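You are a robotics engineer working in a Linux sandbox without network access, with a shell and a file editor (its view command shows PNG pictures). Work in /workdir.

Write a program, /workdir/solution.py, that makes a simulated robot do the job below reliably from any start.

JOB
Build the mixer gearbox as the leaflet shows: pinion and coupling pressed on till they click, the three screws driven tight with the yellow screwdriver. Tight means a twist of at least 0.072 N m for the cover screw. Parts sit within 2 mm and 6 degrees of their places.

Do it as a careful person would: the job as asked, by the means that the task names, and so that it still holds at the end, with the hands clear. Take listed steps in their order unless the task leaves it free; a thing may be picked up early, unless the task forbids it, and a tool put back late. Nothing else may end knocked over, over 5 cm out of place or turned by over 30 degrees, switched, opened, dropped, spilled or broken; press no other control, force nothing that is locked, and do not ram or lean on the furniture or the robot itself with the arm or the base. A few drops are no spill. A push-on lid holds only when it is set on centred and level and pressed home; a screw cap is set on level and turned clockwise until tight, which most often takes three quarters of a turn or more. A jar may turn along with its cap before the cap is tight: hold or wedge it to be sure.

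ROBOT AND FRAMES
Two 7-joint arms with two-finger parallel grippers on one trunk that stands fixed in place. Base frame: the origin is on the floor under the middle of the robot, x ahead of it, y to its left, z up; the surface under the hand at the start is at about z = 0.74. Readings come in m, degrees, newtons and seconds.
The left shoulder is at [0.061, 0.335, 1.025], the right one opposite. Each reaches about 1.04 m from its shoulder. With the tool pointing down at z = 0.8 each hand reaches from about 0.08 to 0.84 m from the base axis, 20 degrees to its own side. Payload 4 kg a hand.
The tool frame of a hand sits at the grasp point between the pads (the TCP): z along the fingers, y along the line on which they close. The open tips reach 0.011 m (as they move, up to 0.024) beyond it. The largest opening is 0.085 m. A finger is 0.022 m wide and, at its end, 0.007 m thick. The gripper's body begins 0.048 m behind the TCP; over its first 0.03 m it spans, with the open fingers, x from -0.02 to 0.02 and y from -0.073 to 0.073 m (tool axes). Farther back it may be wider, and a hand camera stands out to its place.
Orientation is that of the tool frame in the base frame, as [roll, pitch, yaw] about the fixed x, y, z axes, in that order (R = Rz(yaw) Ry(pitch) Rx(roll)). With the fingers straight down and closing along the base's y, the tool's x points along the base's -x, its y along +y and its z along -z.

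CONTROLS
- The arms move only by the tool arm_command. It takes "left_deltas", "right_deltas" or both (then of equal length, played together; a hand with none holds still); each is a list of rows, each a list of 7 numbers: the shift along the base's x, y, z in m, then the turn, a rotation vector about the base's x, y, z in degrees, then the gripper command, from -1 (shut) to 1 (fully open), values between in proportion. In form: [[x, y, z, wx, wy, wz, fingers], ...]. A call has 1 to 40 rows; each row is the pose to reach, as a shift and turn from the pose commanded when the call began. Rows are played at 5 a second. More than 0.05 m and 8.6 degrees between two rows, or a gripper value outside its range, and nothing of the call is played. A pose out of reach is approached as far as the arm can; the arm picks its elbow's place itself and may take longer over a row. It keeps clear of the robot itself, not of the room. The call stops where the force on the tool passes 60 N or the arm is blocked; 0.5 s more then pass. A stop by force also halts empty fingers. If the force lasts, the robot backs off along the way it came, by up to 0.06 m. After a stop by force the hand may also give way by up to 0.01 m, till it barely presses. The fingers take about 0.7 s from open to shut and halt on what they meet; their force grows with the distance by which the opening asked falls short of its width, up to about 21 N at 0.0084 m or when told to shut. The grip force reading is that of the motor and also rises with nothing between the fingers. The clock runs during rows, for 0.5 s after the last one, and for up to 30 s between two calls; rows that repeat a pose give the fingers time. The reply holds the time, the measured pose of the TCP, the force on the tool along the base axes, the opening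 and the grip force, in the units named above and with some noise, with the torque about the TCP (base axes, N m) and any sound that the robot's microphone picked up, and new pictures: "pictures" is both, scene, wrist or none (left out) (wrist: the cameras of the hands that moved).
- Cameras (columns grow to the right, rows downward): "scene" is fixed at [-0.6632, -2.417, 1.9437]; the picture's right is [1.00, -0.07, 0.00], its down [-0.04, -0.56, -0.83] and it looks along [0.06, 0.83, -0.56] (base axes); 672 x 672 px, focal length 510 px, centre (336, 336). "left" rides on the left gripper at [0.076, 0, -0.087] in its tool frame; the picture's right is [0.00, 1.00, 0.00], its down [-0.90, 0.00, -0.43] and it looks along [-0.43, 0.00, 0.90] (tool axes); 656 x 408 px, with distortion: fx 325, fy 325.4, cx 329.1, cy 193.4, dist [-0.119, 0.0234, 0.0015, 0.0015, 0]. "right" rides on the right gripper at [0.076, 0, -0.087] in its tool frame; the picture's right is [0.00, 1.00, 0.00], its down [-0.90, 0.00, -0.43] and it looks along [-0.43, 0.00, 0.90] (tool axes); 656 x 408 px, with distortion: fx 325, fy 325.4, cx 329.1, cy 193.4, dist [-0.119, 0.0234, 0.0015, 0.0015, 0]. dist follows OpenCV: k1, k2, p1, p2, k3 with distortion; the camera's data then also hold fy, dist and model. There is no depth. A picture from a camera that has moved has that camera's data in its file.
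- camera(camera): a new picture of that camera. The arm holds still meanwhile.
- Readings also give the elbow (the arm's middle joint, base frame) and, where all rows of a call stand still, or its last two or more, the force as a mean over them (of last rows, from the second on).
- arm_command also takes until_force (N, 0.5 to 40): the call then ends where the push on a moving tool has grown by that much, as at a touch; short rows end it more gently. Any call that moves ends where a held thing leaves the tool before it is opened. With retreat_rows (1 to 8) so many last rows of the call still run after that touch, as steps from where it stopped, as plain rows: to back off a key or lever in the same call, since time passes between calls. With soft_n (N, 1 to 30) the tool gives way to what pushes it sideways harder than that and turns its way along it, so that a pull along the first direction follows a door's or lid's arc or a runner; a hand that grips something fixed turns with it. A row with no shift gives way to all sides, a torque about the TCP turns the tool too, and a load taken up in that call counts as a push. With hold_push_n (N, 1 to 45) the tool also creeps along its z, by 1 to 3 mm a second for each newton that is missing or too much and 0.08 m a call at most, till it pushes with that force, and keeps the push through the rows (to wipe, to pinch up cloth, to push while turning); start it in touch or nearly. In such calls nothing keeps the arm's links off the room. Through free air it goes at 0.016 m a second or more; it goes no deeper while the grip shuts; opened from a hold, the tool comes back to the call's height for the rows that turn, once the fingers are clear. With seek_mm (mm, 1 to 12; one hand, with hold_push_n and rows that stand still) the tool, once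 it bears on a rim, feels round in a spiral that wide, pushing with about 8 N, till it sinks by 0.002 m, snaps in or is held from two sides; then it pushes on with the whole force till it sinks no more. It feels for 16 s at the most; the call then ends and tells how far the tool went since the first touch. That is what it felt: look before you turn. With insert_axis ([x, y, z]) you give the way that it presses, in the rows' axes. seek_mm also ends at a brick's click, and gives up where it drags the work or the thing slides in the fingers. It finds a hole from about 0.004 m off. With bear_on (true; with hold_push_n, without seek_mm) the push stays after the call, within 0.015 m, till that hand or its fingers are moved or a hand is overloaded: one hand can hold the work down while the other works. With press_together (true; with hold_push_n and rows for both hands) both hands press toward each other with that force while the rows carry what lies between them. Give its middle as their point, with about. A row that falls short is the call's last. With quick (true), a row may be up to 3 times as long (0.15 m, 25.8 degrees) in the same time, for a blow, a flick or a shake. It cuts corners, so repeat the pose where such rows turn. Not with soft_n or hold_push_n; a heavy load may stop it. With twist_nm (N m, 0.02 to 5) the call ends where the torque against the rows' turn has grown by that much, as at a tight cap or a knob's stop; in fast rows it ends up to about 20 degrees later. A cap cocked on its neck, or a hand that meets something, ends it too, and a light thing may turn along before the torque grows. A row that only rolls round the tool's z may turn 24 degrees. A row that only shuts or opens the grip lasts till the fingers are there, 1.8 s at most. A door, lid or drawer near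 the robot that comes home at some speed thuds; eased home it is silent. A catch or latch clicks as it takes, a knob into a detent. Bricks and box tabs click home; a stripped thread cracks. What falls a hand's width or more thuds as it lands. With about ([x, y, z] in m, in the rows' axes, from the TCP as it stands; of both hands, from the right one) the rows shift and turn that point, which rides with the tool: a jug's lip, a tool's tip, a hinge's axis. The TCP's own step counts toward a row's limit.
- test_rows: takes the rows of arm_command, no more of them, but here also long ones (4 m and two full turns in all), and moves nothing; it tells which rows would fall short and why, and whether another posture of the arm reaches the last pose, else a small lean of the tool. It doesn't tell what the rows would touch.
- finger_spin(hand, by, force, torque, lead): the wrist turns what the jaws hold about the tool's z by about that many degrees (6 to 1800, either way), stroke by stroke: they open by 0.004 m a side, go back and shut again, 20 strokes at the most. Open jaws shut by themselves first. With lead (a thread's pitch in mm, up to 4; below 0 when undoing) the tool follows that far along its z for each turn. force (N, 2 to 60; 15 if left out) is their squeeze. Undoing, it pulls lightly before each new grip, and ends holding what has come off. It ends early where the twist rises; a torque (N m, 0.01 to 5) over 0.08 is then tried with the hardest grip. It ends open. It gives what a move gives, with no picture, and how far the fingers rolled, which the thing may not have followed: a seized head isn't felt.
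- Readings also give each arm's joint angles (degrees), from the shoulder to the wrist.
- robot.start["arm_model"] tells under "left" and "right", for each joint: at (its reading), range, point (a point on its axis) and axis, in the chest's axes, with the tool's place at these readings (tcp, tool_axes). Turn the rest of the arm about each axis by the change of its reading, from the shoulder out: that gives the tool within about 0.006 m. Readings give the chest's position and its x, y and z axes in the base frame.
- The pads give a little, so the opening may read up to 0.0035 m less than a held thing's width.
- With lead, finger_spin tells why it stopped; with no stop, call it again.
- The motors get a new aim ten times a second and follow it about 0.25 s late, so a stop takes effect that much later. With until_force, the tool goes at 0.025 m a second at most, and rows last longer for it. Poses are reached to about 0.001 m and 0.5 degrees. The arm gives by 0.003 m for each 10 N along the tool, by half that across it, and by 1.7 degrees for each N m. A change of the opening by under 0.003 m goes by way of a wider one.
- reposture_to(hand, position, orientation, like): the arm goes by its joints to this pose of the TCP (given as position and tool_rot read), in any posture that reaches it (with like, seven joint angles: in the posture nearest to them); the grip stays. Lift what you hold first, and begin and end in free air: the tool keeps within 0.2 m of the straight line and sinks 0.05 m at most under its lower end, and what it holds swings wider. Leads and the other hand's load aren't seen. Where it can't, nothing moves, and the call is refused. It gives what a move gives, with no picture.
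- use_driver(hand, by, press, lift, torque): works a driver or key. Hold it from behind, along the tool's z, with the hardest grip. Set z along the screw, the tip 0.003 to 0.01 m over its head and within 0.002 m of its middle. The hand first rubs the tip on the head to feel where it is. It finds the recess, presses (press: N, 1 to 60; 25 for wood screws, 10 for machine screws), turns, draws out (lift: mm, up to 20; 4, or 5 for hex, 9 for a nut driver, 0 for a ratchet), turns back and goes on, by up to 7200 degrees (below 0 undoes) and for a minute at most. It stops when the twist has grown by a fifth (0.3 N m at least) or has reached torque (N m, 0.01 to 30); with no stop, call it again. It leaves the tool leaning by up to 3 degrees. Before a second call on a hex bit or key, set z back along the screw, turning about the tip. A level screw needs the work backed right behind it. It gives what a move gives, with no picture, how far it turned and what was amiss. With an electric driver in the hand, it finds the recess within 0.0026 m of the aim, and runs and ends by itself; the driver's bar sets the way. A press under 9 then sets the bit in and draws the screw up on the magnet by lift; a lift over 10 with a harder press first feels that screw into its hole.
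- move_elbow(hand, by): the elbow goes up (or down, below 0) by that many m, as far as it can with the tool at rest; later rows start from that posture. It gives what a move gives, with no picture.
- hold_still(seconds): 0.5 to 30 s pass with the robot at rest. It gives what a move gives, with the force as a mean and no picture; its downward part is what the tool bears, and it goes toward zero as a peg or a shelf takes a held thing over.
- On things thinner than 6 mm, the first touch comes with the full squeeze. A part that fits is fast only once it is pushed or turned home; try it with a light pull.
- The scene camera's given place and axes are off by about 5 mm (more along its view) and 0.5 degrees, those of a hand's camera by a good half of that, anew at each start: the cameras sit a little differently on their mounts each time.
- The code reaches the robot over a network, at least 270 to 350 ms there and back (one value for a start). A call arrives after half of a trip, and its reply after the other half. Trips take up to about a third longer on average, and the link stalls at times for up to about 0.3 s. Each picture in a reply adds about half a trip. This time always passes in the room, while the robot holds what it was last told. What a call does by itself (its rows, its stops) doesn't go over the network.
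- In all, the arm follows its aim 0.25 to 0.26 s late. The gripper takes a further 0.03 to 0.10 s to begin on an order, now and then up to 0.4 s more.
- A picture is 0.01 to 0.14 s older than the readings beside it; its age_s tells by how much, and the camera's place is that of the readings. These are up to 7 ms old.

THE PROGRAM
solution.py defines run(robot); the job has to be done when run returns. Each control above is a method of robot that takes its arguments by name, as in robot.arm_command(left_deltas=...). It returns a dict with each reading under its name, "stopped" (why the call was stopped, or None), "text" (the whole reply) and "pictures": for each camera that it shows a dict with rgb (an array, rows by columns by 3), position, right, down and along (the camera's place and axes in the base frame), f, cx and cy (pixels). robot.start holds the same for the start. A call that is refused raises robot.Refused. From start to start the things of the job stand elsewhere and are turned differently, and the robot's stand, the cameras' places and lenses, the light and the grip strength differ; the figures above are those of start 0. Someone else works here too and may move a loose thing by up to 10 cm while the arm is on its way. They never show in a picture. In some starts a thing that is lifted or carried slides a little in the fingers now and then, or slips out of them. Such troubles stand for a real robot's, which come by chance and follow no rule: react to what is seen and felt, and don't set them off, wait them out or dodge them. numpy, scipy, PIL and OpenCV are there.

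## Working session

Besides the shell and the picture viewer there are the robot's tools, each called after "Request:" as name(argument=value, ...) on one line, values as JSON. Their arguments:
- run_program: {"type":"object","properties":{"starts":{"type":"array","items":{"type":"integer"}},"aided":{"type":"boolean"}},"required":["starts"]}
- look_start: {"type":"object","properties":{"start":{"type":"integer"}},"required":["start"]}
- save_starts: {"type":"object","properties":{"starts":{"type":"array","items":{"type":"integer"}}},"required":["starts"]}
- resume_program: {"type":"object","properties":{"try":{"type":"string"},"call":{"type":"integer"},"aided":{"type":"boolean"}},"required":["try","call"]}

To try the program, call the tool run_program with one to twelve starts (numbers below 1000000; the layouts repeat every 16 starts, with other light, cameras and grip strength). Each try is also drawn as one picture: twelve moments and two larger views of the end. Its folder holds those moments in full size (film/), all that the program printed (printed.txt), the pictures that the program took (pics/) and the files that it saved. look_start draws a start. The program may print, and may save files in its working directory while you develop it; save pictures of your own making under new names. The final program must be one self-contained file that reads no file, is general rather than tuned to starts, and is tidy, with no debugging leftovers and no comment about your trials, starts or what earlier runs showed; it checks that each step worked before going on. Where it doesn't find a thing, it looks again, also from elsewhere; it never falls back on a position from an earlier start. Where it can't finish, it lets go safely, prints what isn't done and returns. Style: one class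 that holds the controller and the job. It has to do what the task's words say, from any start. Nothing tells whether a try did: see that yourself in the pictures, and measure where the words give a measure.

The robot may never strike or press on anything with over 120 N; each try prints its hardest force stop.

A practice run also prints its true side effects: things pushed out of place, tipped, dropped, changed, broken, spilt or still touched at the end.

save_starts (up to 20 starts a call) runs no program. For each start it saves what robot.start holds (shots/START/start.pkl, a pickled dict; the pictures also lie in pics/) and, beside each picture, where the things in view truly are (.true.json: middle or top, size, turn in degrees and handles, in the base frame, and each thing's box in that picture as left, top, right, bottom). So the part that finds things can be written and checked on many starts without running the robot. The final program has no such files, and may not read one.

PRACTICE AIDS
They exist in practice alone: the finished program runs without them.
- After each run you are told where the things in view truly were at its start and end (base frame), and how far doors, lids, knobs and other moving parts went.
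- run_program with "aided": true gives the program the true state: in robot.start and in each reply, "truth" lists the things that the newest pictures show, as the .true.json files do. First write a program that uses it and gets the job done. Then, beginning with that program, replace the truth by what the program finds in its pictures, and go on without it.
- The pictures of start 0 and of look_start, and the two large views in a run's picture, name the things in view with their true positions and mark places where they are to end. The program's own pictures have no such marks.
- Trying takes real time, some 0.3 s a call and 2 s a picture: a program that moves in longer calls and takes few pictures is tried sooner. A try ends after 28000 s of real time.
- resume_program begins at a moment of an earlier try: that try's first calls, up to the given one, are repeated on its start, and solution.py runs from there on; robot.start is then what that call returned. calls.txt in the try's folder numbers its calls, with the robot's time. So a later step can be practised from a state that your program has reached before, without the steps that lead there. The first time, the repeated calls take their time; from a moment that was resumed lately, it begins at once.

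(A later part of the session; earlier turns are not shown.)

```bash
cd /workdir; cat src/a_head.py src/b_view.py
```

```text
"""Builds the mixer gearbox: finds the parts with the hand cameras, mounts them in the leaflet's order and
drives the cover screws with the yellow screwdriver.

Lengths are in m unless a name or comment says mm; angles are in degrees.
A hand pose is [x, y, z, heading, lean]: the jaws close along a level line, the heading turns the hand about
the vertical (0: camera on the robot's side) and the lean swings the fingers towards the camera's side.
"""
from dataclasses import dataclass, field, replace

import cv2
import numpy as np
from scipy.ndimage import maximum_filter, median_filter
from scipy.optimize import least_squares, linear_sum_assignment
from scipy.spatial.transform import Rotation

MM = 0.001
UP = np.array([0.0, 0.0, 1.0])
HANDS = ('left', 'right')
SIDE = {'left': 1, 'right': -1}

# The robot.
UPPER_ARM, FOREARM, WRIST_TO_TCP = 0.4208, 0.3143, 0.3095
CAMERA_PLACE = np.array([0.076, 0.0, -0.087])
CAMERA_ALONG = np.array([-0.43, 0.0, 0.903])
FULLY_OPEN = 0.085


class Trouble(Exception):
    """A step did not work."""


# ---------------------------------------------------------------- geometry and kinematics

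def unit(v):
    return v / np.linalg.norm(v, axis=-1, keepdims=True)


def turn(axis, angle):
    return Rotation.from_rotvec(unit(np.asarray(axis, float)) * angle, degrees=True).as_matrix()


def level(angle):
    """The level unit vector of this bearing."""
    return np.array([np.cos(np.radians(angle)), np.sin(np.radians(angle)), 0.0])


def bearing(v):
    return np.degrees(np.arctan2(v[1], v[0]))


def wrap(angle):
    return (angle + 180) % 360 - 180


def tool_axes(heading, lean):
    out, s, c = level(heading), np.sin(np.radians(lean)), np.cos(np.radians(lean))
    return np.column_stack([s * UP - c * out, level(heading + 90), -c * UP - s * out])


def shoulder(hand):
    return np.array([0.06, 0.335 * SIDE[hand], 1.025])


def hand_pose(hand, position, heading, lean):
    """A pose whose heading is counted so that the wrist never has to pass the end of its range."""
    outward = bearing(position - shoulder(hand))
    return np.array([*position, outward + (heading - outward) % 360, lean])


def raised(pose, by):
    return pose + [0, 0, by, 0, 0]


def elbow_frame(hand, wrist):
    line = unit(wrist - shoulder(hand))
    up = unit(UP - line * line[2])
    return line, up, SIDE[hand] * np.cross(up, line)


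def joint_angles(hand, pose, swivel):
    """Joint angles and elbow for a pose, the elbow swung outward by swivel; None where it is out of reach."""
    def angle(a, b, about):
        return np.degrees(np.arctan2(np.cross(a, b) @ about, a @ b))

    axes, side = tool_axes(*pose[3:]), SIDE[hand]
    wrist = pose[:3] - WRIST_TO_TCP * axes[:, 2]
    span = np.linalg.norm(wrist - shoulder(hand))
    along = (UPPER_ARM ** 2 - FOREARM ** 2 + span ** 2) / (2 * span)
    if along >= UPPER_ARM:
        return None
    line, up, out = elbow_frame(hand, wrist)
    c, s, _ = level(swivel)
    elbow = shoulder(hand) + along * line + np.sqrt(UPPER_ARM ** 2 - along ** 2) * (c * up + s * out)
    upper, fore = unit(elbow - shoulder(hand)), unit(wrist - elbow)
    axis4, axis6 = unit(np.cross(upper, fore)), unit(np.cross(fore, axes[:, 2]))
    if axis4 @ axis6 < 0:
        axis6 = -axis6
    return np.array([-side * bearing(upper), np.degrees(np.arccos(upper[2])),
                     side * angle(np.cross(UP, upper), axis4, upper), angle(upper, fore, axis4),
                     side * angle(axis4, axis6, fore), angle(fore, axes[:, 2], axis6),
                     side * angle(axis6, -axes[:, 1], axes[:, 2])]), elbow


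def reachable(hand, pose, swivel=0):
    solution = joint_angles(hand, pose, swivel)
    if solution is None:
        return False
    q, elbow = solution
    return 20 < q[3] < 138 and abs(q[5]) < 108 and abs(q[6]) < 155 and elbow[2] > 0.93


def viewpoint(hand, target, distance, facing, lean):
    """A reachable pose whose camera has the target in view; facing is the heading counted from the shoulder."""
    outward = bearing(target - shoulder(hand))
    axes = tool_axes(outward + facing, lean)
    position = target - axes @ (distance * CAMERA_ALONG + CAMERA_PLACE)
    for shift in sorted(np.arange(-0.3, 0.2, 0.01), key=abs):
        pose = hand_pose(hand, position + shift * level(outward), outward + facing, lean)
        if reachable(hand, pose):
            return pose
    return None


def finger_tip(opening):
    """How far the fingertips reach beyond the TCP."""
    link = 0.05715
    sine = np.sin(np.radians(-5.9)) + opening / (2 * link)
    return 0.011 + link * (np.sqrt(1 - sine ** 2) - np.cos(np.radians(39.9)))


def finger_boxes(opening):
    """The corners of boxes, in tool axes, that hold the two fingers with their links."""
    inner, tip = opening / 2 / MM, finger_tip(opening) / MM
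    knuckle = -62 - 0.3 * opening / MM
    sections = [(11, [(inner, tip), (inner + 7.5, tip), (inner + 7.5, tip - 38), (inner, tip - 38)]),
                (11, [(inner + 7, tip - 5), (inner + 13.5, tip - 8), (inner + 13.5, tip - 38), (inner + 7, tip - 38)]),
                (14, [(inner + 2, tip - 38), (inner + 27, tip - 38), (inner + 33, tip - 46), (inner + 2, tip - 52)]),
                (8, [(inner + 20, tip - 42), (inner + 33, tip - 44), (64 + inner / 5, knuckle), (50, knuckle - 12)]),
                (20, [(inner + 2, tip - 43), (inner + 15, tip - 43), (24, -72), (5, -72)])]
    return [np.array([(x, side * y, z) for x in (-half, half) for y, z in corners]) * MM
            for half, corners in sections for side in (-1, 1)]


# ---------------------------------------------------------------- pictures

BOARD_COLOUR = np.log([95.0, 130.0, 109.0])


def lookup(image, pixels):
    """The image's values at these pixel positions, interpolated; zero outside of it."""
    flat = pixels.reshape(-1, 2).astype(np.float32)
    padded = np.resize(flat, (-(-len(flat) // 512) * 512, 2)).reshape(-1, 512, 2)
    values = cv2.remap(image, padded, None, cv2.INTER_LINEAR)
    return values.reshape(-1, *image.shape[2:])[:len(flat)].reshape(pixels.shape[:-1] + image.shape[2:])


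def ramp(value, zero, one):
    return np.clip((value - zero) / (one - zero), 0, 1)


def level_grid(centre, yaw, half_sizes, step):
    a, b = (np.arange(-round(half / step), round(half / step) + 1) * step for half in half_sizes)
    return centre + a[:, None, None] * level(yaw) + b[None, :, None] * level(yaw + 90)


class View:
    """A picture with its camera. mount is the camera's shift and turn on its mount, shared by its views."""

    def __init__(self, picture, mount, opening=None):
        self.mount = mount
        self.given_place = np.array(picture['position'], float)
        self.given_axes = Rotation.from_matrix(
            np.column_stack([picture['right'], picture['down'], picture['along']])).as_matrix()
        self.focal = np.array([picture['f'], picture.get('fy', picture['f'])])
        self.centre = np.array([picture['cx'], picture['cy']])
        self.distortion = np.array(picture.get('dist', [0.0] * 5), float)
        self.rgb = np.ascontiguousarray(picture['rgb'])
        self.clear = np.ones(self.rgb.shape[:2], np.float32)
        self.tensors = {}
        if opening is not None:
            self.mask_fingers(opening)
        logs = np.log(self.rgb[::4, ::4][self.clear[::4, ::4] > 0] + 4.0)
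        board = logs[(logs[:, 1] - (logs[:, 0] + logs[:, 2]) / 2 > 0.22) & (logs[:, 1] > 3.9)]
        self.balance = BOARD_COLOUR - np.median(board, axis=0) if len(board) > 300 else np.zeros(3)

    @property
    def place(self):
        return self.given_place + self.given_axes @ self.mount[:3]

    @property
    def axes(self):
        return self.given_axes @ cv2.Rodrigues(self.mount[3:].copy())[0]

    def distort(self, local):
        depth = np.maximum(local[..., 2], 1e-3)
        x, y = local[..., 0] / depth, local[..., 1] / depth
        k1, k2, p1, p2, k3 = self.distortion
        r2 = np.minimum(x * x + y * y, 4.0)
        gain = 1 + r2 * (k1 + r2 * (k2 + r2 * k3))
        return np.stack([x * gain + 2 * p1 * x * y + p2 * (r2 + 2 * x * x),
                         y * gain + 2 * p2 * x * y + p1 * (r2 + 2 * y * y)], -1) * self.focal + self.centre

    def project(self, points):
        return self.distort((points - self.place) @ self.axes)

    def ray(self, pixel):
        matrix = np.array([[self.focal[0], 0, self.centre[0]], [0, self.focal[1], self.centre[1]], [0, 0, 1]])
        x, y = cv2.undistortPoints(np.array([[pixel]], float), matrix, self.distortion).ravel()
        return unit(self.axes @ [x, y, 1])

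    def scale(self, point):
        """Pixels per m at this point."""
        return self.focal[0] / np.linalg.norm(point - self.place)

    def sees(self, points):
        return lookup(self.clear, self.project(np.asarray(points))) > 0.99

    def mask_fingers(self, opening):
        down = np.cross(CAMERA_ALONG, [0, -1, 0])
        camera = np.column_stack([[0, 1, 0], -down, CAMERA_ALONG])
        for box in finger_boxes(opening):
            pixels = self.distort((box - CAMERA_PLACE - camera @ self.mount[:3]) @ camera)
            cv2.fillConvexPoly(self.clear, cv2.convexHull(pixels.astype(np.int32)), 0)
        self.clear[-25:] = 0
        self.clear = cv2.erode(self.clear, np.ones((9, 9)), borderValue=0)

    def tones(self):
        """Lightness, greenness and warmth per pixel; the board has 0, 0.25 and -0.14, grey things 0 and 0."""
        red, green, blue = cv2.split((np.log(self.rgb + np.float32(4)) + self.balance).astype(np.float32))
        return cv2.merge([(red + green + blue) / 3 - float(BOARD_COLOUR.mean()), green - (red + blue) / 2, red - blue])

    def colour(self, name):
        """How much each pixel looks like this material, from 0 to 1."""
        light, green, warm = cv2.split(cv2.GaussianBlur(self.tones(), (0, 0), 0.8))
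        ramps = {'blue': [(warm, -0.3, -0.5)],
                 'brass': [(warm, 0.25, 0.5), (green, 0.0, 0.12)],
                 'red': [(green, -0.05, -0.11), (warm, 0.1, 0.2)],
                 'white': [(warm + green, 0.04, 0.075), (warm, 0.24, 0.18), (green, 0.13, 0.07), (light, -0.1, 0.15)],
                 'black': [(green, 0.11, 0.06), (abs(warm), 0.2, 0.13), (light, 0.05, -0.1)],
                 'slate': [(green, 0.11, 0.06), (abs(warm + 0.08), 0.07, 0.03), (light, 0.3, 0.15)],
                 'pale': [(abs(green - 0.1), 0.06, 0.03), (abs(warm), 0.15, 0.1), (light, -0.15, 0.05)],
                 'steel': [(warm + green, 0.1, -0.02), (abs(warm), 0.3, 0.2)]}[name]
        return np.prod([ramp(*terms) for terms in ramps], axis=0).astype(np.float32)

    def tensor(self, blur):
        """The products xx, xy and yy of the colour gradient, scaled so that a step of 1 gives 1."""
        blur = 0.7 * 1.4 ** max(0, round(np.log(blur / 0.7) / np.log(1.4)))
        if blur not in self.tensors:
            smooth = cv2.GaussianBlur(self.tones() * np.float32([1, 1.5, 0.7]), (0, 0), blur)
            gx, gy = (cv2.Scharr(smooth, -1, *d, scale=2.5 * np.hypot(blur, 1.0) / 32) for d in ((1, 0), (0, 1)))
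            self.tensors[blur] = cv2.merge([(gx * gx).sum(2), (gx * gy).sum(2), (gy * gy).sum(2)])
        return self.tensors[blur]


def find_board(views, height, size):
    """Centre and bearing of the green board's short side."""
    step = 0.004
    grid = level_grid(np.array([0.6, 0.0, height]), 0, (0.5, 0.75), step)
    green = np.zeros(grid.shape[:2], np.uint8)
    for view in views:
        green |= view.sees(grid) & (lookup(view.tones()[..., 1], view.project(grid)) > 0.13)
    green = cv2.morphologyEx(green, cv2.MORPH_OPEN, np.ones((3, 3))).astype(np.float32)
    best = (0, None, None)
    for yaw in sorted(range(-30, 31, 2), key=abs):
        offsets = level_grid(np.zeros(3), 0, (0.42, 0.42), step)
        inside = (np.abs(offsets @ level(yaw)) < size[0] / 2) & (np.abs(offsets @ level(yaw + 90)) < size[1] / 2)
        cover = cv2.filter2D(green, -1, inside.astype(np.float32) / inside.sum(), borderType=cv2.BORDER_CONSTANT)
        if cover.max() > best[0] + 0.002:
            best = (cover.max(), grid[cover > cover.max() - 0.001].mean(0), yaw)
    return best[1:] if best[0] > 0.4 else None


def find_holes(view, holes, radius, search):
    """Pixels of dark round holes that lie within search of the given points, all by about the same shift."""
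    step = 0.4 * MM
    span = round(1.75 * radius / step)
    distance = np.hypot(*np.mgrid[-span:span + 1, -span:span + 1]) * step
    disc, ring = (distance < radius).astype(np.float32), ((distance > radius) & (distance < 1.75 * radius)).astype(np.float32)
    lightness = np.exp(view.tones()[..., 0] - 0.3)
    grids = [level_grid(hole, 0, (search + 3 * radius,) * 2, step) for hole in holes]
    contrasts = []
    for grid in grids:
        patch = lookup(lightness, view.project(grid))
        mean = cv2.filter2D(patch, -1, ring / ring.sum())
        spread = np.sqrt(np.maximum(cv2.filter2D(patch * patch, -1, ring / ring.sum()) - mean * mean, 0))
        clear = cv2.erode(view.sees(grid).astype(np.uint8), np.ones((2 * span + 1,) * 2), borderValue=0)
        contrast = mean - cv2.filter2D(patch, -1, disc / disc.sum())
        contrasts.append((contrast * clear, np.clip(contrast - spread, 0, 0.3) * clear))
    total = sum(cv2.dilate(even, np.ones((9, 9))) for _, even in contrasts)
    i, j = np.unravel_index(cv2.blur(total, (5, 5)).argmax(), total.shape)
    found = {}
    for index, (grid, (contrast, even)) in enumerate(zip(grids, contrasts)):
        window = np.s_[max(i - 8, 0):i + 9, max(j - 8, 0):j + 9]
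        if even[window].max() > 0.1:
            weight = np.maximum(contrast[window] - 0.75 * contrast[window].max(), 0)
            found[index] = view.project((grid[window] * weight[..., None]).sum((0, 1)) / weight.sum())
    return found
```

```bash
cd /workdir; cat src/c_shape.py src/d_parts.py
```

```text
# ---------------------------------------------------------------- shapes and how they are fitted to pictures

def disc(radius, x=0.0, y=0.0):
    angles = np.linspace(0, 2 * np.pi, int(np.clip(3 * radius, 16, 48)), endpoint=False)
    return np.column_stack([x + radius * np.cos(angles), y + radius * np.sin(angles)])


def rectangle(x0, x1, y0, y1):
    return np.array([(x0, y0), (x1, y0), (x1, y1), (x0, y1)], float)


def rounded_triangle(reach, radius):
    lobes = [[reach * level(lobe)[:2] + radius * level(lobe + a)[:2] for a in range(-60, 61, 15)] for lobe in (0, 120, 240)]
    return np.concatenate(lobes)


class Shape:
    """Convex prisms (outline, low, high) and round marks on their ends (x, y, z, radius, facing), in mm.

    The origin is the middle of the underside. grain is the size of detail that the fit should smooth over."""

    def __init__(self, name, colour, prisms, marks=(), tilts=(), spins=(0,), grain=0.4, spacing=2.0):
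        self.name, self.colour, self.tilts, self.spins, self.grain = name, colour, tilts, spins, grain * MM
        self.prisms = [(outline * MM, low * MM, high * MM) for outline, low, high in prisms]
        self.corners = np.array([(*xy, z) for outline, *ends in self.prisms for xy in outline for z in ends])
        self.height = self.corners[:, 2].max()
        self.radius = np.hypot(*self.corners[:, :2].T).max()
        self.faces, samples = [], []

        def edge(start, end, first, second, sharp):
            count = max(1, round(np.linalg.norm(end - start) / (spacing * MM)))
            samples.extend([*(start + (end - start) * (i + 0.5) / count), *((end - start) / count), *first, *second, sharp]
                           for i in range(count))

        for outline, low, high in self.prisms:
            ring = np.column_stack([outline, np.zeros(len(outline))])
            following = np.roll(ring, -1, axis=0)
            normals = unit(np.cross(following - ring, UP))
            for a, b, normal, before in zip(ring, following, normals, np.roll(normals, 1, axis=0)):
                edge(a + low * UP, b + low * UP, normal, -UP, True)
                edge(a + high * UP, b + high * UP, normal, UP, True)
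                edge(a + low * UP, a + high * UP, normal, before, normal @ before < 0.5)
            self.faces.append((np.vstack([normals, UP, -UP]), np.r_[(normals * ring).sum(1), high, -low] - 0.15 * MM))
        for x, y, z, radius, facing in marks:
            ring = np.insert(disc(radius, x, y), 2, z, axis=1) * MM
            for a, b in zip(ring, np.roll(ring, -1, axis=0)):
                edge(a, b, facing * UP, facing * UP, True)
        samples = np.array(samples)
        self.points, self.tangents, self.first, self.second = (samples[:, i:i + 3] for i in (0, 3, 6, 9))
        self.sharp = samples[:, 12] > 0

    def hides(self, points, eye):
        hidden = np.zeros(len(points), bool)
        for normals, limits in self.faces:
            slope, room = (eye - points) @ normals.T + 1e-12, limits - points @ normals.T
            enter = np.where(slope < 0, room / slope, 0).max(1)
            hidden |= enter < np.where(slope > 0, room / slope, 1).min(1)
        return hidden

    def edges(self, eye):
        """The points, with their tangents, of the edges that an eye in the shape's frame sees."""
        first, second = (((eye - self.points) * normals).sum(1) > 0 for normals in (self.first, self.second))
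        shown = np.flatnonzero(np.where(self.sharp, first | second, first ^ second))
        shown = shown[~self.hides(self.points[shown], eye)]
        return self.points[shown], self.tangents[shown]


@dataclass(eq=False)
class Thing:
    """A shape at a place. slack is how unsure its height (m) and its tilt (degrees) are."""
    shape: Shape
    foot: np.ndarray
    axes: np.ndarray
    slack: tuple = (0.01 * MM, 0.01)
    match: float = 0.0
    evidence: float = 0.0

    @property
    def axis(self):
        return self.axes[:, 2]

    @property
    def tilt(self):
        return np.degrees(np.arccos(np.clip(self.axis[2], -1, 1)))

    @property
    def middle(self):
        return self.foot + self.axis * self.shape.height / 2

    def placed(self, points):
        return self.foot + np.asarray(points) @ self.axes.T

    def local(self, points):
        return (np.asarray(points) - self.foot) @ self.axes

    def moved(self, shift, rotation=np.eye(3)):
        return replace(self, foot=self.middle + shift + rotation @ (self.foot - self.middle), axes=rotation @ self.axes)

    def outline(self, view, blockers=()):
        """Its visible edge points in the room and in the picture, with their normals and lengths in pixels."""
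        points, tangents = self.shape.edges(self.local(view.place))
        points, tangents = self.placed(points), tangents @ self.axes.T
        shown = view.sees(points)
        for other in blockers:
            shown &= ~other.shape.hides(other.local(points), other.local(view.place))
        points, pixels = points[shown], view.project(points[shown])
        steps = view.project(points + tangents[shown]) - pixels
        lengths = np.linalg.norm(steps, axis=1) + 1e-9
        return points, pixels, steps[:, ::-1] * [1, -1] / lengths[:, None], lengths


def edge_energy(view, thing, pixels, normals, blur=0.0):
    """The squared gradient across an edge less that along it, and its share of the whole gradient."""
    tensor = lookup(view.tensor(max(blur, thing.shape.grain) * view.scale(thing.middle)), pixels)
    x, y = normals[..., 0], normals[..., 1]
    across = (x * x - y * y) * (tensor[..., 0] - tensor[..., 2]) + 4 * x * y * tensor[..., 1]
    return across, across / (tensor[..., 0] + tensor[..., 2] + 0.07 ** 2)


def nearest_edges(view, thing, pixels, normals, width):
    """How many pixels along each normal the best edge within about width lies, and how good an edge it is."""
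    offsets = np.arange(-round(4 * width) - 1, round(4 * width) + 2) * 0.5
    across, share = edge_energy(view, thing, pixels[:, None] + normals[:, None] * offsets[:, None], normals[:, None])
    strength = np.sqrt(np.maximum(across, 0))
    before, at, after = strength[:, :-2], strength[:, 1:-1], strength[:, 2:]
    misses = offsets[1:-1] + np.clip(0.25 * (before - after) / np.minimum(before - 2 * at + after, -1e-9), -0.5, 0.5)
    rating = ((at >= before) & (at > after)) * share[:, 1:-1] * (at + 0.1) / (at + 0.15) * np.exp(-0.5 * (misses / width) ** 2)
    best = np.arange(len(pixels)), rating.argmax(1)
    return misses[best], rating[best]


def rated(thing, views, blockers=()):
    """The thing with the share of its edges that the pictures show (match) and the weight of that (evidence)."""
    agreement = length = 0.0
    for view in views:
        _, pixels, normals, lengths = thing.outline(view, blockers)
        if len(pixels):
            width = max(0.8, 0.6 * MM * view.scale(thing.middle))
            agreement += nearest_edges(view, thing, pixels, normals, width)[1] @ lengths
            length += lengths.sum()
    return replace(thing, match=agreement / (length + 10), evidence=(agreement - 0.1 * length) / np.sqrt(length + 10))


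def slide(thing, views, shifts, blockers=(), blur=0.0):
    """The thing moved by the one of these shifts at which its edges agree best with the pictures."""
    agreement, length = np.zeros(len(shifts)), 10.0
    for view in views:
        _, pixels, normals, lengths = thing.outline(view, blockers)
        if len(pixels):
            moves = view.project(thing.middle + shifts) - view.project(thing.middle)
            agreement += edge_energy(view, thing, pixels + moves[:, None], normals, blur)[1] @ lengths
            length += lengths.sum()
    return replace(thing.moved(shifts[agreement.argmax()]), evidence=agreement.max() / np.sqrt(length))


def refine(thing, views, blockers=(), reach=2 * MM):
    """The thing with its edges drawn onto the nearest edges of the pictures, and rated."""
    stiffness = 1 / np.array([5 * MM, 5 * MM, thing.slack[0], *np.radians([thing.slack[1]] * 2), 0.3]) ** 2
    total = np.zeros(6)
    for span in reach * np.array([1, 0.8, 0.6, 0.4, 0.3]):
        matrix, vector = np.diag(stiffness), -stiffness * total
        for view in views:
            points, pixels, normals, lengths = thing.outline(view, blockers)
            if len(points):
                misses, rating = nearest_edges(view, thing, pixels, normals, max(1.0, span * view.scale(thing.middle)))
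                pull = np.stack([((view.project(points + d) - pixels) * normals).sum(1) / 1e-4 for d in np.eye(3) * 1e-4], 1)
                jacobian = np.hstack([pull, np.cross(points - thing.middle, pull)])
                weighted = jacobian * (rating * lengths / 3)[:, None]
                matrix, vector = matrix + weighted.T @ jacobian, vector + weighted.T @ misses
        step = np.linalg.solve(matrix, vector)
        total += step
        thing = thing.moved(step[:3], cv2.Rodrigues(step[3:].copy())[0])
    return rated(thing, views, blockers)


def strongest(things, count=None):
    ranked = sorted((thing for thing in things if thing), key=lambda thing: -thing.evidence)
    return ranked[:count] if count else next(iter(ranked), None)


def level_shifts(reach, step):
    shifts = level_grid(np.zeros(3), 0, (reach, reach), step).reshape(-1, 3)
    return shifts[np.linalg.norm(shifts, axis=1) <= reach + step / 2]


# ---------------------------------------------------------------- the kit

def bored(height, radius=3.1):
    return [(0, 0, 0, radius, -1), (0, 0, height, radius, 1)]


def turned(*steps):
    """The prisms of a turned part, from its radii and the heights at which they end."""
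    lows = [0] + [high for _, high in steps]
    return [(disc(radius), low, high) for (radius, high), low in zip(steps, lows)]


PINION = Shape('pinion', 'brass', turned((8, 8), (6, 18)), bored(18), tilts=[95], grain=0.7)
WHITE_GEAR = Shape('white gear', 'white', turned((21.8, 8), (8, 17.5)), bored(17.5), tilts=[18, 36, 145], grain=1.1)
BLUE_GEAR = Shape('blue gear', 'blue', turned((6.5, 8.5), (23.8, 16.5), (9, 26.5)), bored(26.5),
                  tilts=[14, 28, 45, 145], grain=1.1)
BLACK_GEAR = Shape('black gear', 'black', turned((8.75, 17.5), (26.8, 25.5), (6, 42.5), (4, 51.5)),
                   tilts=[18, 36, 52, 130], grain=1.1)
LONG_BUSH = Shape('long bush', 'brass', turned((6.15, 18.5)), bored(18.5), tilts=[90])
SHORT_BUSH = Shape('short bush', 'brass', turned((6.15, 9.5)), bored(9.5), tilts=[90])
BEARING = Shape('bearing', 'red', turned((14, 10)), bored(10, 6) + bored(10, 8.5) + bored(10, 11.3), tilts=[35, 90])
COUPLING = Shape('coupling', 'slate', [(disc(10.75), 0, 10), (rounded_triangle(9.2, 5.8), 10, 20.5)], bored(20.5, 4),
                 tilts=[90], spins=range(0, 120, 20))
SCREW = Shape('screw', 'steel', turned((2.35, 13.5), (4.1, 17.3)), [(0, 0, 17.3, 2.75, 1)], tilts=[81], spacing=1.5)
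COVER = Shape('cover', 'pale', [(rectangle(-85, 85, -44, 44), 0, 4), (rectangle(-42, 25, 15, 19.5), 4, 15.5),
                                (rectangle(-42, 25, -19.5, -15), 4, 15.5)],
              [(x, y, 4, radius, 1) for x, y, radius in
               ((-75, 0, 2.75), (-22, 0, 3.5), (10, 0, 3.5), (46, 0, 6.5), (69.5, 34, 2.75), (69.5, -34, 2.75))], spacing=4)
DRIVER = Shape('screwdriver', 'brass', turned((2.8, 14.5), (3, 101), (13, 127), (16, 180), (17, 198)), grain=0.8, spacing=3)
STUD = Shape('flat screw of the board', 'steel', turned((4.3, 1)))
BOARD = Shape('board', 'green', [(rectangle(-164, 164, -379, 379), 0, 14)], spacing=12)

SHAFTS = np.array([[-52, 0], [-22, 0], [10, 0], [46, 0]])
POSTS = np.array([[-75, 0], [69.5, 34], [69.5, -34]])
CASE = Shape('case', 'steel', [(rectangle(-85, 85, -45, 45), 0, 54)]
             + [(disc(3, *xy), 54, top) for xy, top in zip(SHAFTS, (69, 96, 96, 75))]
             + [(disc(6.5, *xy), 54, 92.5) for xy in POSTS], spacing=8)
```

```bash
cd /workdir; cat src/e_find.py dev/collect.py dev/off.py; cat /tmp/t.py
```

```text
# ---------------------------------------------------------------- finding things

def covers(thing, points, margin):
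    """Which of the points lie over or under the thing."""
    hull = cv2.convexHull(thing.placed(thing.shape.corners)[:, :2].astype(np.float32))[:, 0]
    normals = unit((np.roll(hull, -1, axis=0) - hull) @ [[0, -1], [1, 0]])
    return (points[..., :2] @ normals.T < (hull * normals).sum(1) + margin).all(-1)


def best_views(views, point, count):
    return sorted((view for view in views if view.sees(point)), key=lambda view: np.linalg.norm(view.place - point))[:count]


def blobs(patch, sigma):
    """The determinant of the Hessian, which answers to bright spots but not to edges."""
    smooth = cv2.GaussianBlur(patch, (0, 0), sigma) * sigma ** 2 / 4
    xx, xy, yy = (cv2.Sobel(smooth, -1, *order) for order in ((2, 0), (1, 1), (0, 2)))
    return 4 * np.sqrt(np.maximum(xx * yy - xy * xy, 0)) * (xx + yy < 0)


class Bench:
    """The board and the table, with the search for what lies on them."""

    def __init__(self, board, views):
        self.board, self.top = board, board.foot[2] + BOARD.height
        self.half = BOARD.corners[:, :2].max(0)
        ahead = -self.half[0] - np.arange(0.02, 0.15, MM)
        strip = board.placed(np.stack(np.broadcast_arrays(ahead[:, None], np.linspace(-0.35, 0.35, 50), 0.0), -1))
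        light = sum(view.sees(strip) * np.sign(lookup(view.tones()[..., 0], view.project(strip)) - 0.15) for view in views)
        self.table_edge = ahead[np.argmax(np.r_[light.sum(1)[:-1], -1] < 0)]

    def on_board(self, points, margin=0.0):
        return (np.abs(self.board.local(points)[..., :2]) < self.half + margin).all(-1)

    def on_table(self, points, margin=0.0):
        return self.board.local(points)[..., 0] > self.table_edge - margin

    def ground(self, points, margin=0.0):
        return self.top - BOARD.height * ~self.on_board(points, margin) - 0.03 * ~self.on_table(points, margin)

    def area(self, height, step):
        """A grid over the board and the table round it, at this height above them."""
        grid = level_grid(self.board.foot, bearing(self.board.axes[:, 0]), self.half + (0.06, 0.08), step)
        grid[..., 2] = self.top - BOARD.height * ~self.on_board(grid) + height
        return grid

    def spots(self, shape, views, taken, count):
        """The places whose colour and size suit the shape best, leaving out those of the things that are taken."""
        size = min(shape.radius, 0.035)
        step = max(size / 6, 1 * MM)
        grid = self.area(min(0.7 * shape.height, 0.02), step)
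        response = np.zeros(grid.shape[:2], np.float32)
        for view in views:
            pixels, rays = view.project(grid), unit(grid - view.place)
            backed = self.on_table(grid + rays * (self.board.foot[2] - grid[..., 2:]) / rays[..., 2:], -2 * MM)
            colour = lookup(view.colour(shape.colour), pixels)
            if shape is SCREW:
                shade = blobs(lookup(-view.tones()[..., 0], pixels), 2.5) * ~self.on_board(grid, -6 * MM)
                patch = np.maximum(blobs(colour, 3), shade) * backed
            else:
                patch = cv2.GaussianBlur(colour * np.where(backed, 1, 0.15).astype(np.float32), (0, 0), 0.6 * size / step)
            clear = cv2.erode(view.sees(grid).astype(np.uint8), np.ones((7, 7)))
            response = np.maximum(response, patch * clear * rays[..., 2] ** 2)
        for thing in taken:
            response[covers(thing, grid, 3 * MM)] *= -1
        peaks = (response == maximum_filter(abs(response), round(2 * size / step))) & (response > 0.06) & self.on_table(grid)
        return list(grid[peaks][np.argsort(-response[peaks])[:count]])

    def gap(self, thing, margin=0.0):
        corners = thing.placed(thing.shape.corners)
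        return (corners[:, 2] - self.ground(corners, margin)).min()

    def locate(self, shape, spot, views, blockers=()):
        """The pose near the spot, upright, leaning or lying, in which the shape explains the pictures best."""
        reach = 8 * MM + 0.3 * shape.radius
        shifts = level_shifts(reach, max(1.2 * MM, 2 * shape.grain))
        levels = {self.top - BOARD.height * (not on) for on in self.on_board(spot + level_shifts(reach, reach))}
        upright = [Thing(shape, np.array([*spot[:2], z]), turn(UP, spin)) for z in levels for spin in shape.spins]
        fallen = []
        for tilt in shape.tilts:
            for heading in range(0, 360, 30):
                axes = turn(UP, heading) @ turn([0, 1, 0], tilt) @ turn(UP, 60)
                thing = Thing(shape, spot - axes[:, 2] * shape.height / 2, axes, (2 * MM, 8))
                lowest = thing.placed(shape.corners)[:, 2].min()
                fallen += [thing.moved(UP * (z - lowest)) for z in levels]
        fits = []
        for guesses, favour in ((upright, 1.08), (fallen, 1.0)):
            for guess in strongest((slide(guess, views, shifts, blockers) for guess in guesses), 4):
                fit = refine(guess, views, blockers)
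                if guesses is fallen:
                    fit = refine(slide(fit, views, shifts / 2, blockers), views, blockers)
                if self.gap(fit, 3 * MM) < 4 * MM and self.gap(fit, -3 * MM) > -4 * MM and self.on_table(fit.middle, 5 * MM):
                    fits.append(replace(fit, evidence=fit.evidence * favour))
        return strongest(fits)

    def locate_cover(self, spot, views, blockers=()):
        guesses = [Thing(COVER, np.array([*spot[:2], self.top + 0.008]), turn(UP, yaw), (5 * MM, 5)) for yaw in range(0, 360, 5)]
        rough = strongest((slide(guess, views, level_shifts(0.03, 0.003), blockers, 2.5 * MM) for guess in guesses), 2)
        tipped = [slide(guess.moved(0, turn(guess.axes[:, about], angle)), views, level_shifts(0.01, 0.002), blockers, 1.5 * MM)
                  for guess in rough for about, angle in ((0, 0), (0, -8), (0, 8), (1, -6), (1, 6))]
        return strongest(refine(refine(guess, views, blockers, 4 * MM), views, blockers) for guess in strongest(tipped, 4))

    def locate_driver(self, spot, views, blockers=()):
        guesses = [Thing(DRIVER, np.array([*spot[:2], self.top + 0.005]) - along * level(yaw),
                         turn(UP, yaw) @ turn([0, 1, 0], 86.2)) for yaw in range(0, 360, 6) for along in (0.114, 0.19)]
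        rough = strongest((slide(guess, views, level_shifts(0.01, 0.0025), blockers, 2 * MM) for guess in guesses), 3)
        return strongest(refine(refine(guess, views, blockers, 5 * MM), views, blockers) for guess in rough)


import sys; sys.path.insert(0,'/workdir/src')
from a_head import *
import pickle, json, time
class Mv:
    def __init__(self, robot):
        self.robot=robot; self.reading=robot.start; self.aim={}; self.heading={}; self.opening={h:FULLY_OPEN for h in HANDS}; self.n=0; self.tag=''
        for hand in HANDS:
            self.aim[hand]=self.measured(hand)
            self.heading[hand]=bearing(self.aim[hand][0]-shoulder(hand))+180-SIDE[hand]*self.reading[hand+'_joint angles'][6]
    def measured(self,hand):
        return np.array(self.reading[hand+'_position']),Rotation.from_euler('xyz',self.reading[hand+'_tool_rot'],degrees=True).as_matrix()
    def pose(self,hand):
        position,axes=self.aim[hand]
        heading=self.heading[hand]+wrap(bearing(axes[:,1])-90-self.heading[hand])
        return np.array([*position,heading,np.degrees(np.arctan2(-axes[:,2]@level(heading),-axes[2,2]))])
    def path(self,hand,*stops):
        here=self.pose(hand); out=[]
        for stop in stops:
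            d=stop-here; n=int(max(np.linalg.norm(d[:3])/0.045,np.hypot(*d[3:])/8))+1
            out+=[here+d*(i+1)/n for i in range(n)]+[stop]; here=stop
        return out+[here]
    def play(self,paths,**options):
        count=max(map(len,paths.values()))
        for first in range(0,count,40):
            args={}
            for hand,path in paths.items():
                position,axes=self.aim[hand]; chunk=(path+path[-1:]*count)[first:min(first+40,count)]
                args[hand+'_deltas']=[[*map(float,p[:3]-position),*map(float,Rotation.from_matrix(tool_axes(*p[3:])@axes.T).as_rotvec(degrees=True)),self.opening[hand]/FULLY_OPEN*2-1] for p in chunk]
                self.aim[hand]=chunk[-1][:3],tool_axes(*chunk[-1][3:]); self.heading[hand]=chunk[-1][3]
            self.reading=self.robot.arm_command(**args,**(options if first+40>=count else {}))
            for h in paths:
                e=self.measured(h)[0]-self.aim[h][0]
                if self.reading['stopped'] or 'out of reach' in self.reading['text'] or np.linalg.norm(e)>.004:
                    print('OFF',self.tag,h,np.round(paths[h][-1],3),np.round(e*1000),self.reading['stopped'],self.reading[h+'_joint angles'],'oor' if 'out of reach' in self.reading['text'] else '')
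                    if self.reading['stopped'] or 'out of reach' in self.reading['text']: self.aim[h]=self.measured(h)
        if 'pictures' in options:
            for h in paths:
                self.n+=1; pickle.dump({'pic':self.reading['pictures'][h],'hand':h,'read':{k:v for k,v in self.reading.items() if k not in('pictures','text')}},open(f'v_{self.n:03d}_{self.tag}.pkl','wb'))
    def swivel(self,h):
        p,R=self.measured(h); line,up,out=elbow_frame(h,p-WRIST_TO_TCP*R[:,2]); e=np.array(self.reading[h+'_elbow'])-shoulder(h)
        return np.degrees(np.arctan2(e@out,e@up))
NAMES=('white gear','blue gear','black gear','long bush','short bush','ball bearing','gearbox cover','brass pinion','cover screw','drive coupling','cross screwdriver')
def run(robot):
    m=Mv(robot); things={}
    def note():
        for t in m.reading['truth']:
            if t['name'] in NAMES+('gear case','leaflet'): things[(t['name'],round(t['centre'][0],2) if 'cover screw'==t['name'] else 0,round(t['centre'][1],2) if 'cover screw'==t['name'] else 0)]=t
    note(); C=np.array(things[('gear case',0,0)]['centre'])*[1,1,0]
    m.tag='survey'
    def station(h,x,y):
        T=C+[x,y,0.754]
        for lean in (25,15,5,35,-5):
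            o=bearing(T-shoulder(h)); ax=tool_axes(180,lean); p=T-ax@(0.30*CAMERA_ALONG+CAMERA_PLACE); q=hand_pose(h,p,180,lean)
            if reachable(h,q): return q
        print('no station',h,x,y); return viewpoint(h,T,0.3,180,15)
    for x,y in((-0.18,0.3),(-0.18,0.1),(-0.01,0.1),(-0.01,0.3)):
        m.play({'left':m.path('left',station('left',x,y)),'right':m.path('right',station('right',x,y-0.4))},pictures='wrist'); note()
    json.dump(list(things.values()),open('things.json','w'))
    park={h:hand_pose(h,np.array([0.42,0.48*SIDE[h],1.0]),180,10) for h in HANDS}
    m.play({h:m.path(h,park[h]) for h in HANDS})
    for h in HANDS:
        m.tag='calib'
        for facing,lean in((70,5),(180,25),(180,55),(290,5)):
            m.play({h:m.path(h,viewpoint(h,C+[0,0,0.8465],0.21,facing,lean))},pictures='wrist')
        sw=[round(m.swivel(h))]
        mine=[t for t in things.values() if t['name'] in NAMES and (t['centre'][1]>0)==(h=='left')]
        for i,t in enumerate(sorted(mine,key=lambda t:t['centre'][1])):
            m.tag='near_'+t['name'].replace(' ','_'); T=np.array(t['centre']); o=bearing(T-shoulder(h))
            for lean in (0,10,20,30,40):
                q=hand_pose(h,T*[1,1,0]+[0,0,0.92],o+(180 if lean else (130,180,230)[i%3]),lean)
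                if reachable(h,q): break
            m.play({h:m.path(h,q)},pictures='wrist'); sw.append(round(m.swivel(h)))
            d=np.abs(T-C)
            if d[0]>0.14 and T[0]<C[0] or d[1]>0.19:
                q2=q.copy(); q2[2]=0.835+0.02*(t['name']=='black gear')
                if t['tilt']>2 and lean==0: q2[3]=o+(230 if i%3==0 else 130)
                m.play({h:m.path(h,q2)},pictures='wrist'); m.play({h:m.path(h,q)[:-1]})
        print(h,'swivels',sw)
        m.play({h:m.path(h,park[h])})
import sys,glob,pickle,json,os
src=''.join(open(f).read() for f in sorted(glob.glob('/workdir/src/[a-z]_*.py')))
exec(compile(src,'/workdir/src_all.py','exec')); open('/workdir/src_all.py','w').write(src)
from PIL import Image
np.set_printoptions(precision=4,suppress=True,linewidth=170)
def loadrun(d,pat='*',mounts=None):
    mounts=mounts or {h:np.zeros(6) for h in HANDS}; out=[]
    for f in sorted(glob.glob(f'{d}/v_*_{pat}.pkl')):
        k=pickle.load(open(f,'rb')); h=k['hand']; v=View(k['pic'],mounts[h],k['read'][h+'_grip_width']); v.hand=h; v.name=os.path.basename(f)[2:-4]; v.read=k['read']; out.append(v)
    return out,mounts
def things(d): return json.load(open(d+'/things.json'))
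def mont(ims,cols,f='/tmp/a.png'):
    h=max(i.shape[0] for i in ims); w=max(i.shape[1] for i in ims); W=np.zeros((h*-(-len(ims)//cols),w*cols,3),np.uint8)
    for k,i in enumerate(ims): W[k//cols*h:k//cols*h+i.shape[0],k%cols*w:k%cols*w+i.shape[1]]=i if i.ndim==3 else i[...,None]
    Image.fromarray(W).save(f)
CASES=[(.64,0),(.59,.05),(.69,-.05),(.64,-.1),(.59,0),(.59,0),(.69,-.1),(.59,.1),(.49,-.05),(.54,0),(.49,.05),(.64,-.05),(.64,-.05),(.59,-.1),(.69,0),(.69,-.1)]
SH={'brass pinion':PINION,'white gear':WHITE_GEAR,'blue gear':BLUE_GEAR,'black gear':BLACK_GEAR,'long bush':LONG_BUSH,'short bush':SHORT_BUSH,'ball bearing':BEARING,'drive coupling':COUPLING,'cover screw':SCREW,'gearbox cover':COVER}
def draw(view,things,centre=None,half=None,size=240,blockers=(),text=None):
    if not isinstance(things,(list,tuple)): things=[things]
    t=things[0]; centre=t.middle if centre is None else centre; half=half or max(t.shape.radius,t.shape.height/2)*1.5+.004
    c=view.project(centre); h=half*view.scale(centre); k=size/2/h
    im=cv2.warpAffine(view.rgb,np.array([[k,0,size/2-k*c[0]],[0,k,size/2-k*c[1]]]),(size,size),flags=cv2.INTER_CUBIC)
    for t in things:
        for p in (t.outline(view,blockers)[1]-c)*k+size/2: cv2.circle(im,tuple(np.round(p*4).astype(int)),3,(255,0,0),-1,cv2.LINE_AA,2)
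    if text: cv2.putText(im,text,(2,12),0,.42,(255,255,0),1)
    return im
def loadcal(s,run='020'):
    d=f'/workdir/runs/{run}_start{s}'; x,m=pickle.load(open(d+'/cal.pkl','rb')); return d,x,m,loadrun(d,'*',m)[0]
sys_=__import__('sys'); sys_.path.insert(0,'/workdir/dev')
from off import *
import time
for s in map(int,sys.argv[1:]):
    d,x,m,vs=loadcal(s); sv=[v for v in vs if 'survey' in v.name]; t0=time.time(); T=things(d)
    case=Thing(CASE,x[:3]-.0925*UP,turn(UP,x[3]-90))
    board=refine(Thing(BOARD,case.foot-[.025,0,.014],np.eye(3)),sv,[case],4*MM); B=Bench(board,sv)
    print('== %d board'%s,np.round((board.foot-case.foot)*1000,1),round(B.table_edge,3),end=' ')
    def rep(f,tag=''):
        c=[t for t in T if SH.get(t['name'],DRIVER if 'driver' in t['name'] else None) is f.shape]
        t=min(c,key=lambda t:np.linalg.norm(t['centre']-f.middle)); e=(f.middle-t['centre'])*1000
        return '%s %.2f %.1f'%(tag,f.match,f.evidence)+(' t%.0f/%d'%(f.tilt,t['tilt']) if f.tilt>1 or t['tilt']>1 else '')+(' *' if np.abs(e).max()<1.6 else ' *%s'%np.round(e).astype(int) if np.abs(e).max()<12 else ' F(%d,%d)'%tuple((f.middle-case.foot)[:2]*1000))
    taken=[case]
    sp=B.spots(COVER,sv,taken,1)[0]; f=B.locate_cover(sp,best_views(sv,sp,3),[case]); print('cover',rep(f),end=' '); taken.append(f)
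    sp=B.spots(Shape('','brass',turned((14,30))),sv,taken,1)[0]; f=B.locate_driver(sp,best_views(sv,sp,2),[case]); print('driver %.2f'%f.match); taken.append(f)
    for sh,n in((BLUE_GEAR,2),(WHITE_GEAR,2),(BLACK_GEAR,2),(BEARING,2),(PINION,3),(LONG_BUSH,3),(SHORT_BUSH,3),(COUPLING,3),(SCREW,7)):
        fs=[B.locate(sh,sp,best_views(sv,sp,3),[case]) for sp in B.spots(sh,sv,[t for t in taken if t.shape.colour!='brass' or sh.colour!='brass' or t.shape is DRIVER],n)]
        print(sh.name[:5],*[rep(f,'|') if f else '| -' for f in fs],end='  ' if sh in(BLUE_GEAR,WHITE_GEAR,BLACK_GEAR,PINION,LONG_BUSH,COUPLING) else '\n')
        fs=[f for f in fs if f]
        if sh.colour=='brass' and sh is PINION: taken+=fs
        elif fs and sh.colour!='brass': taken.append(max(fs,key=lambda f:f.evidence))
    print(round(time.time()-t0),'s')
```

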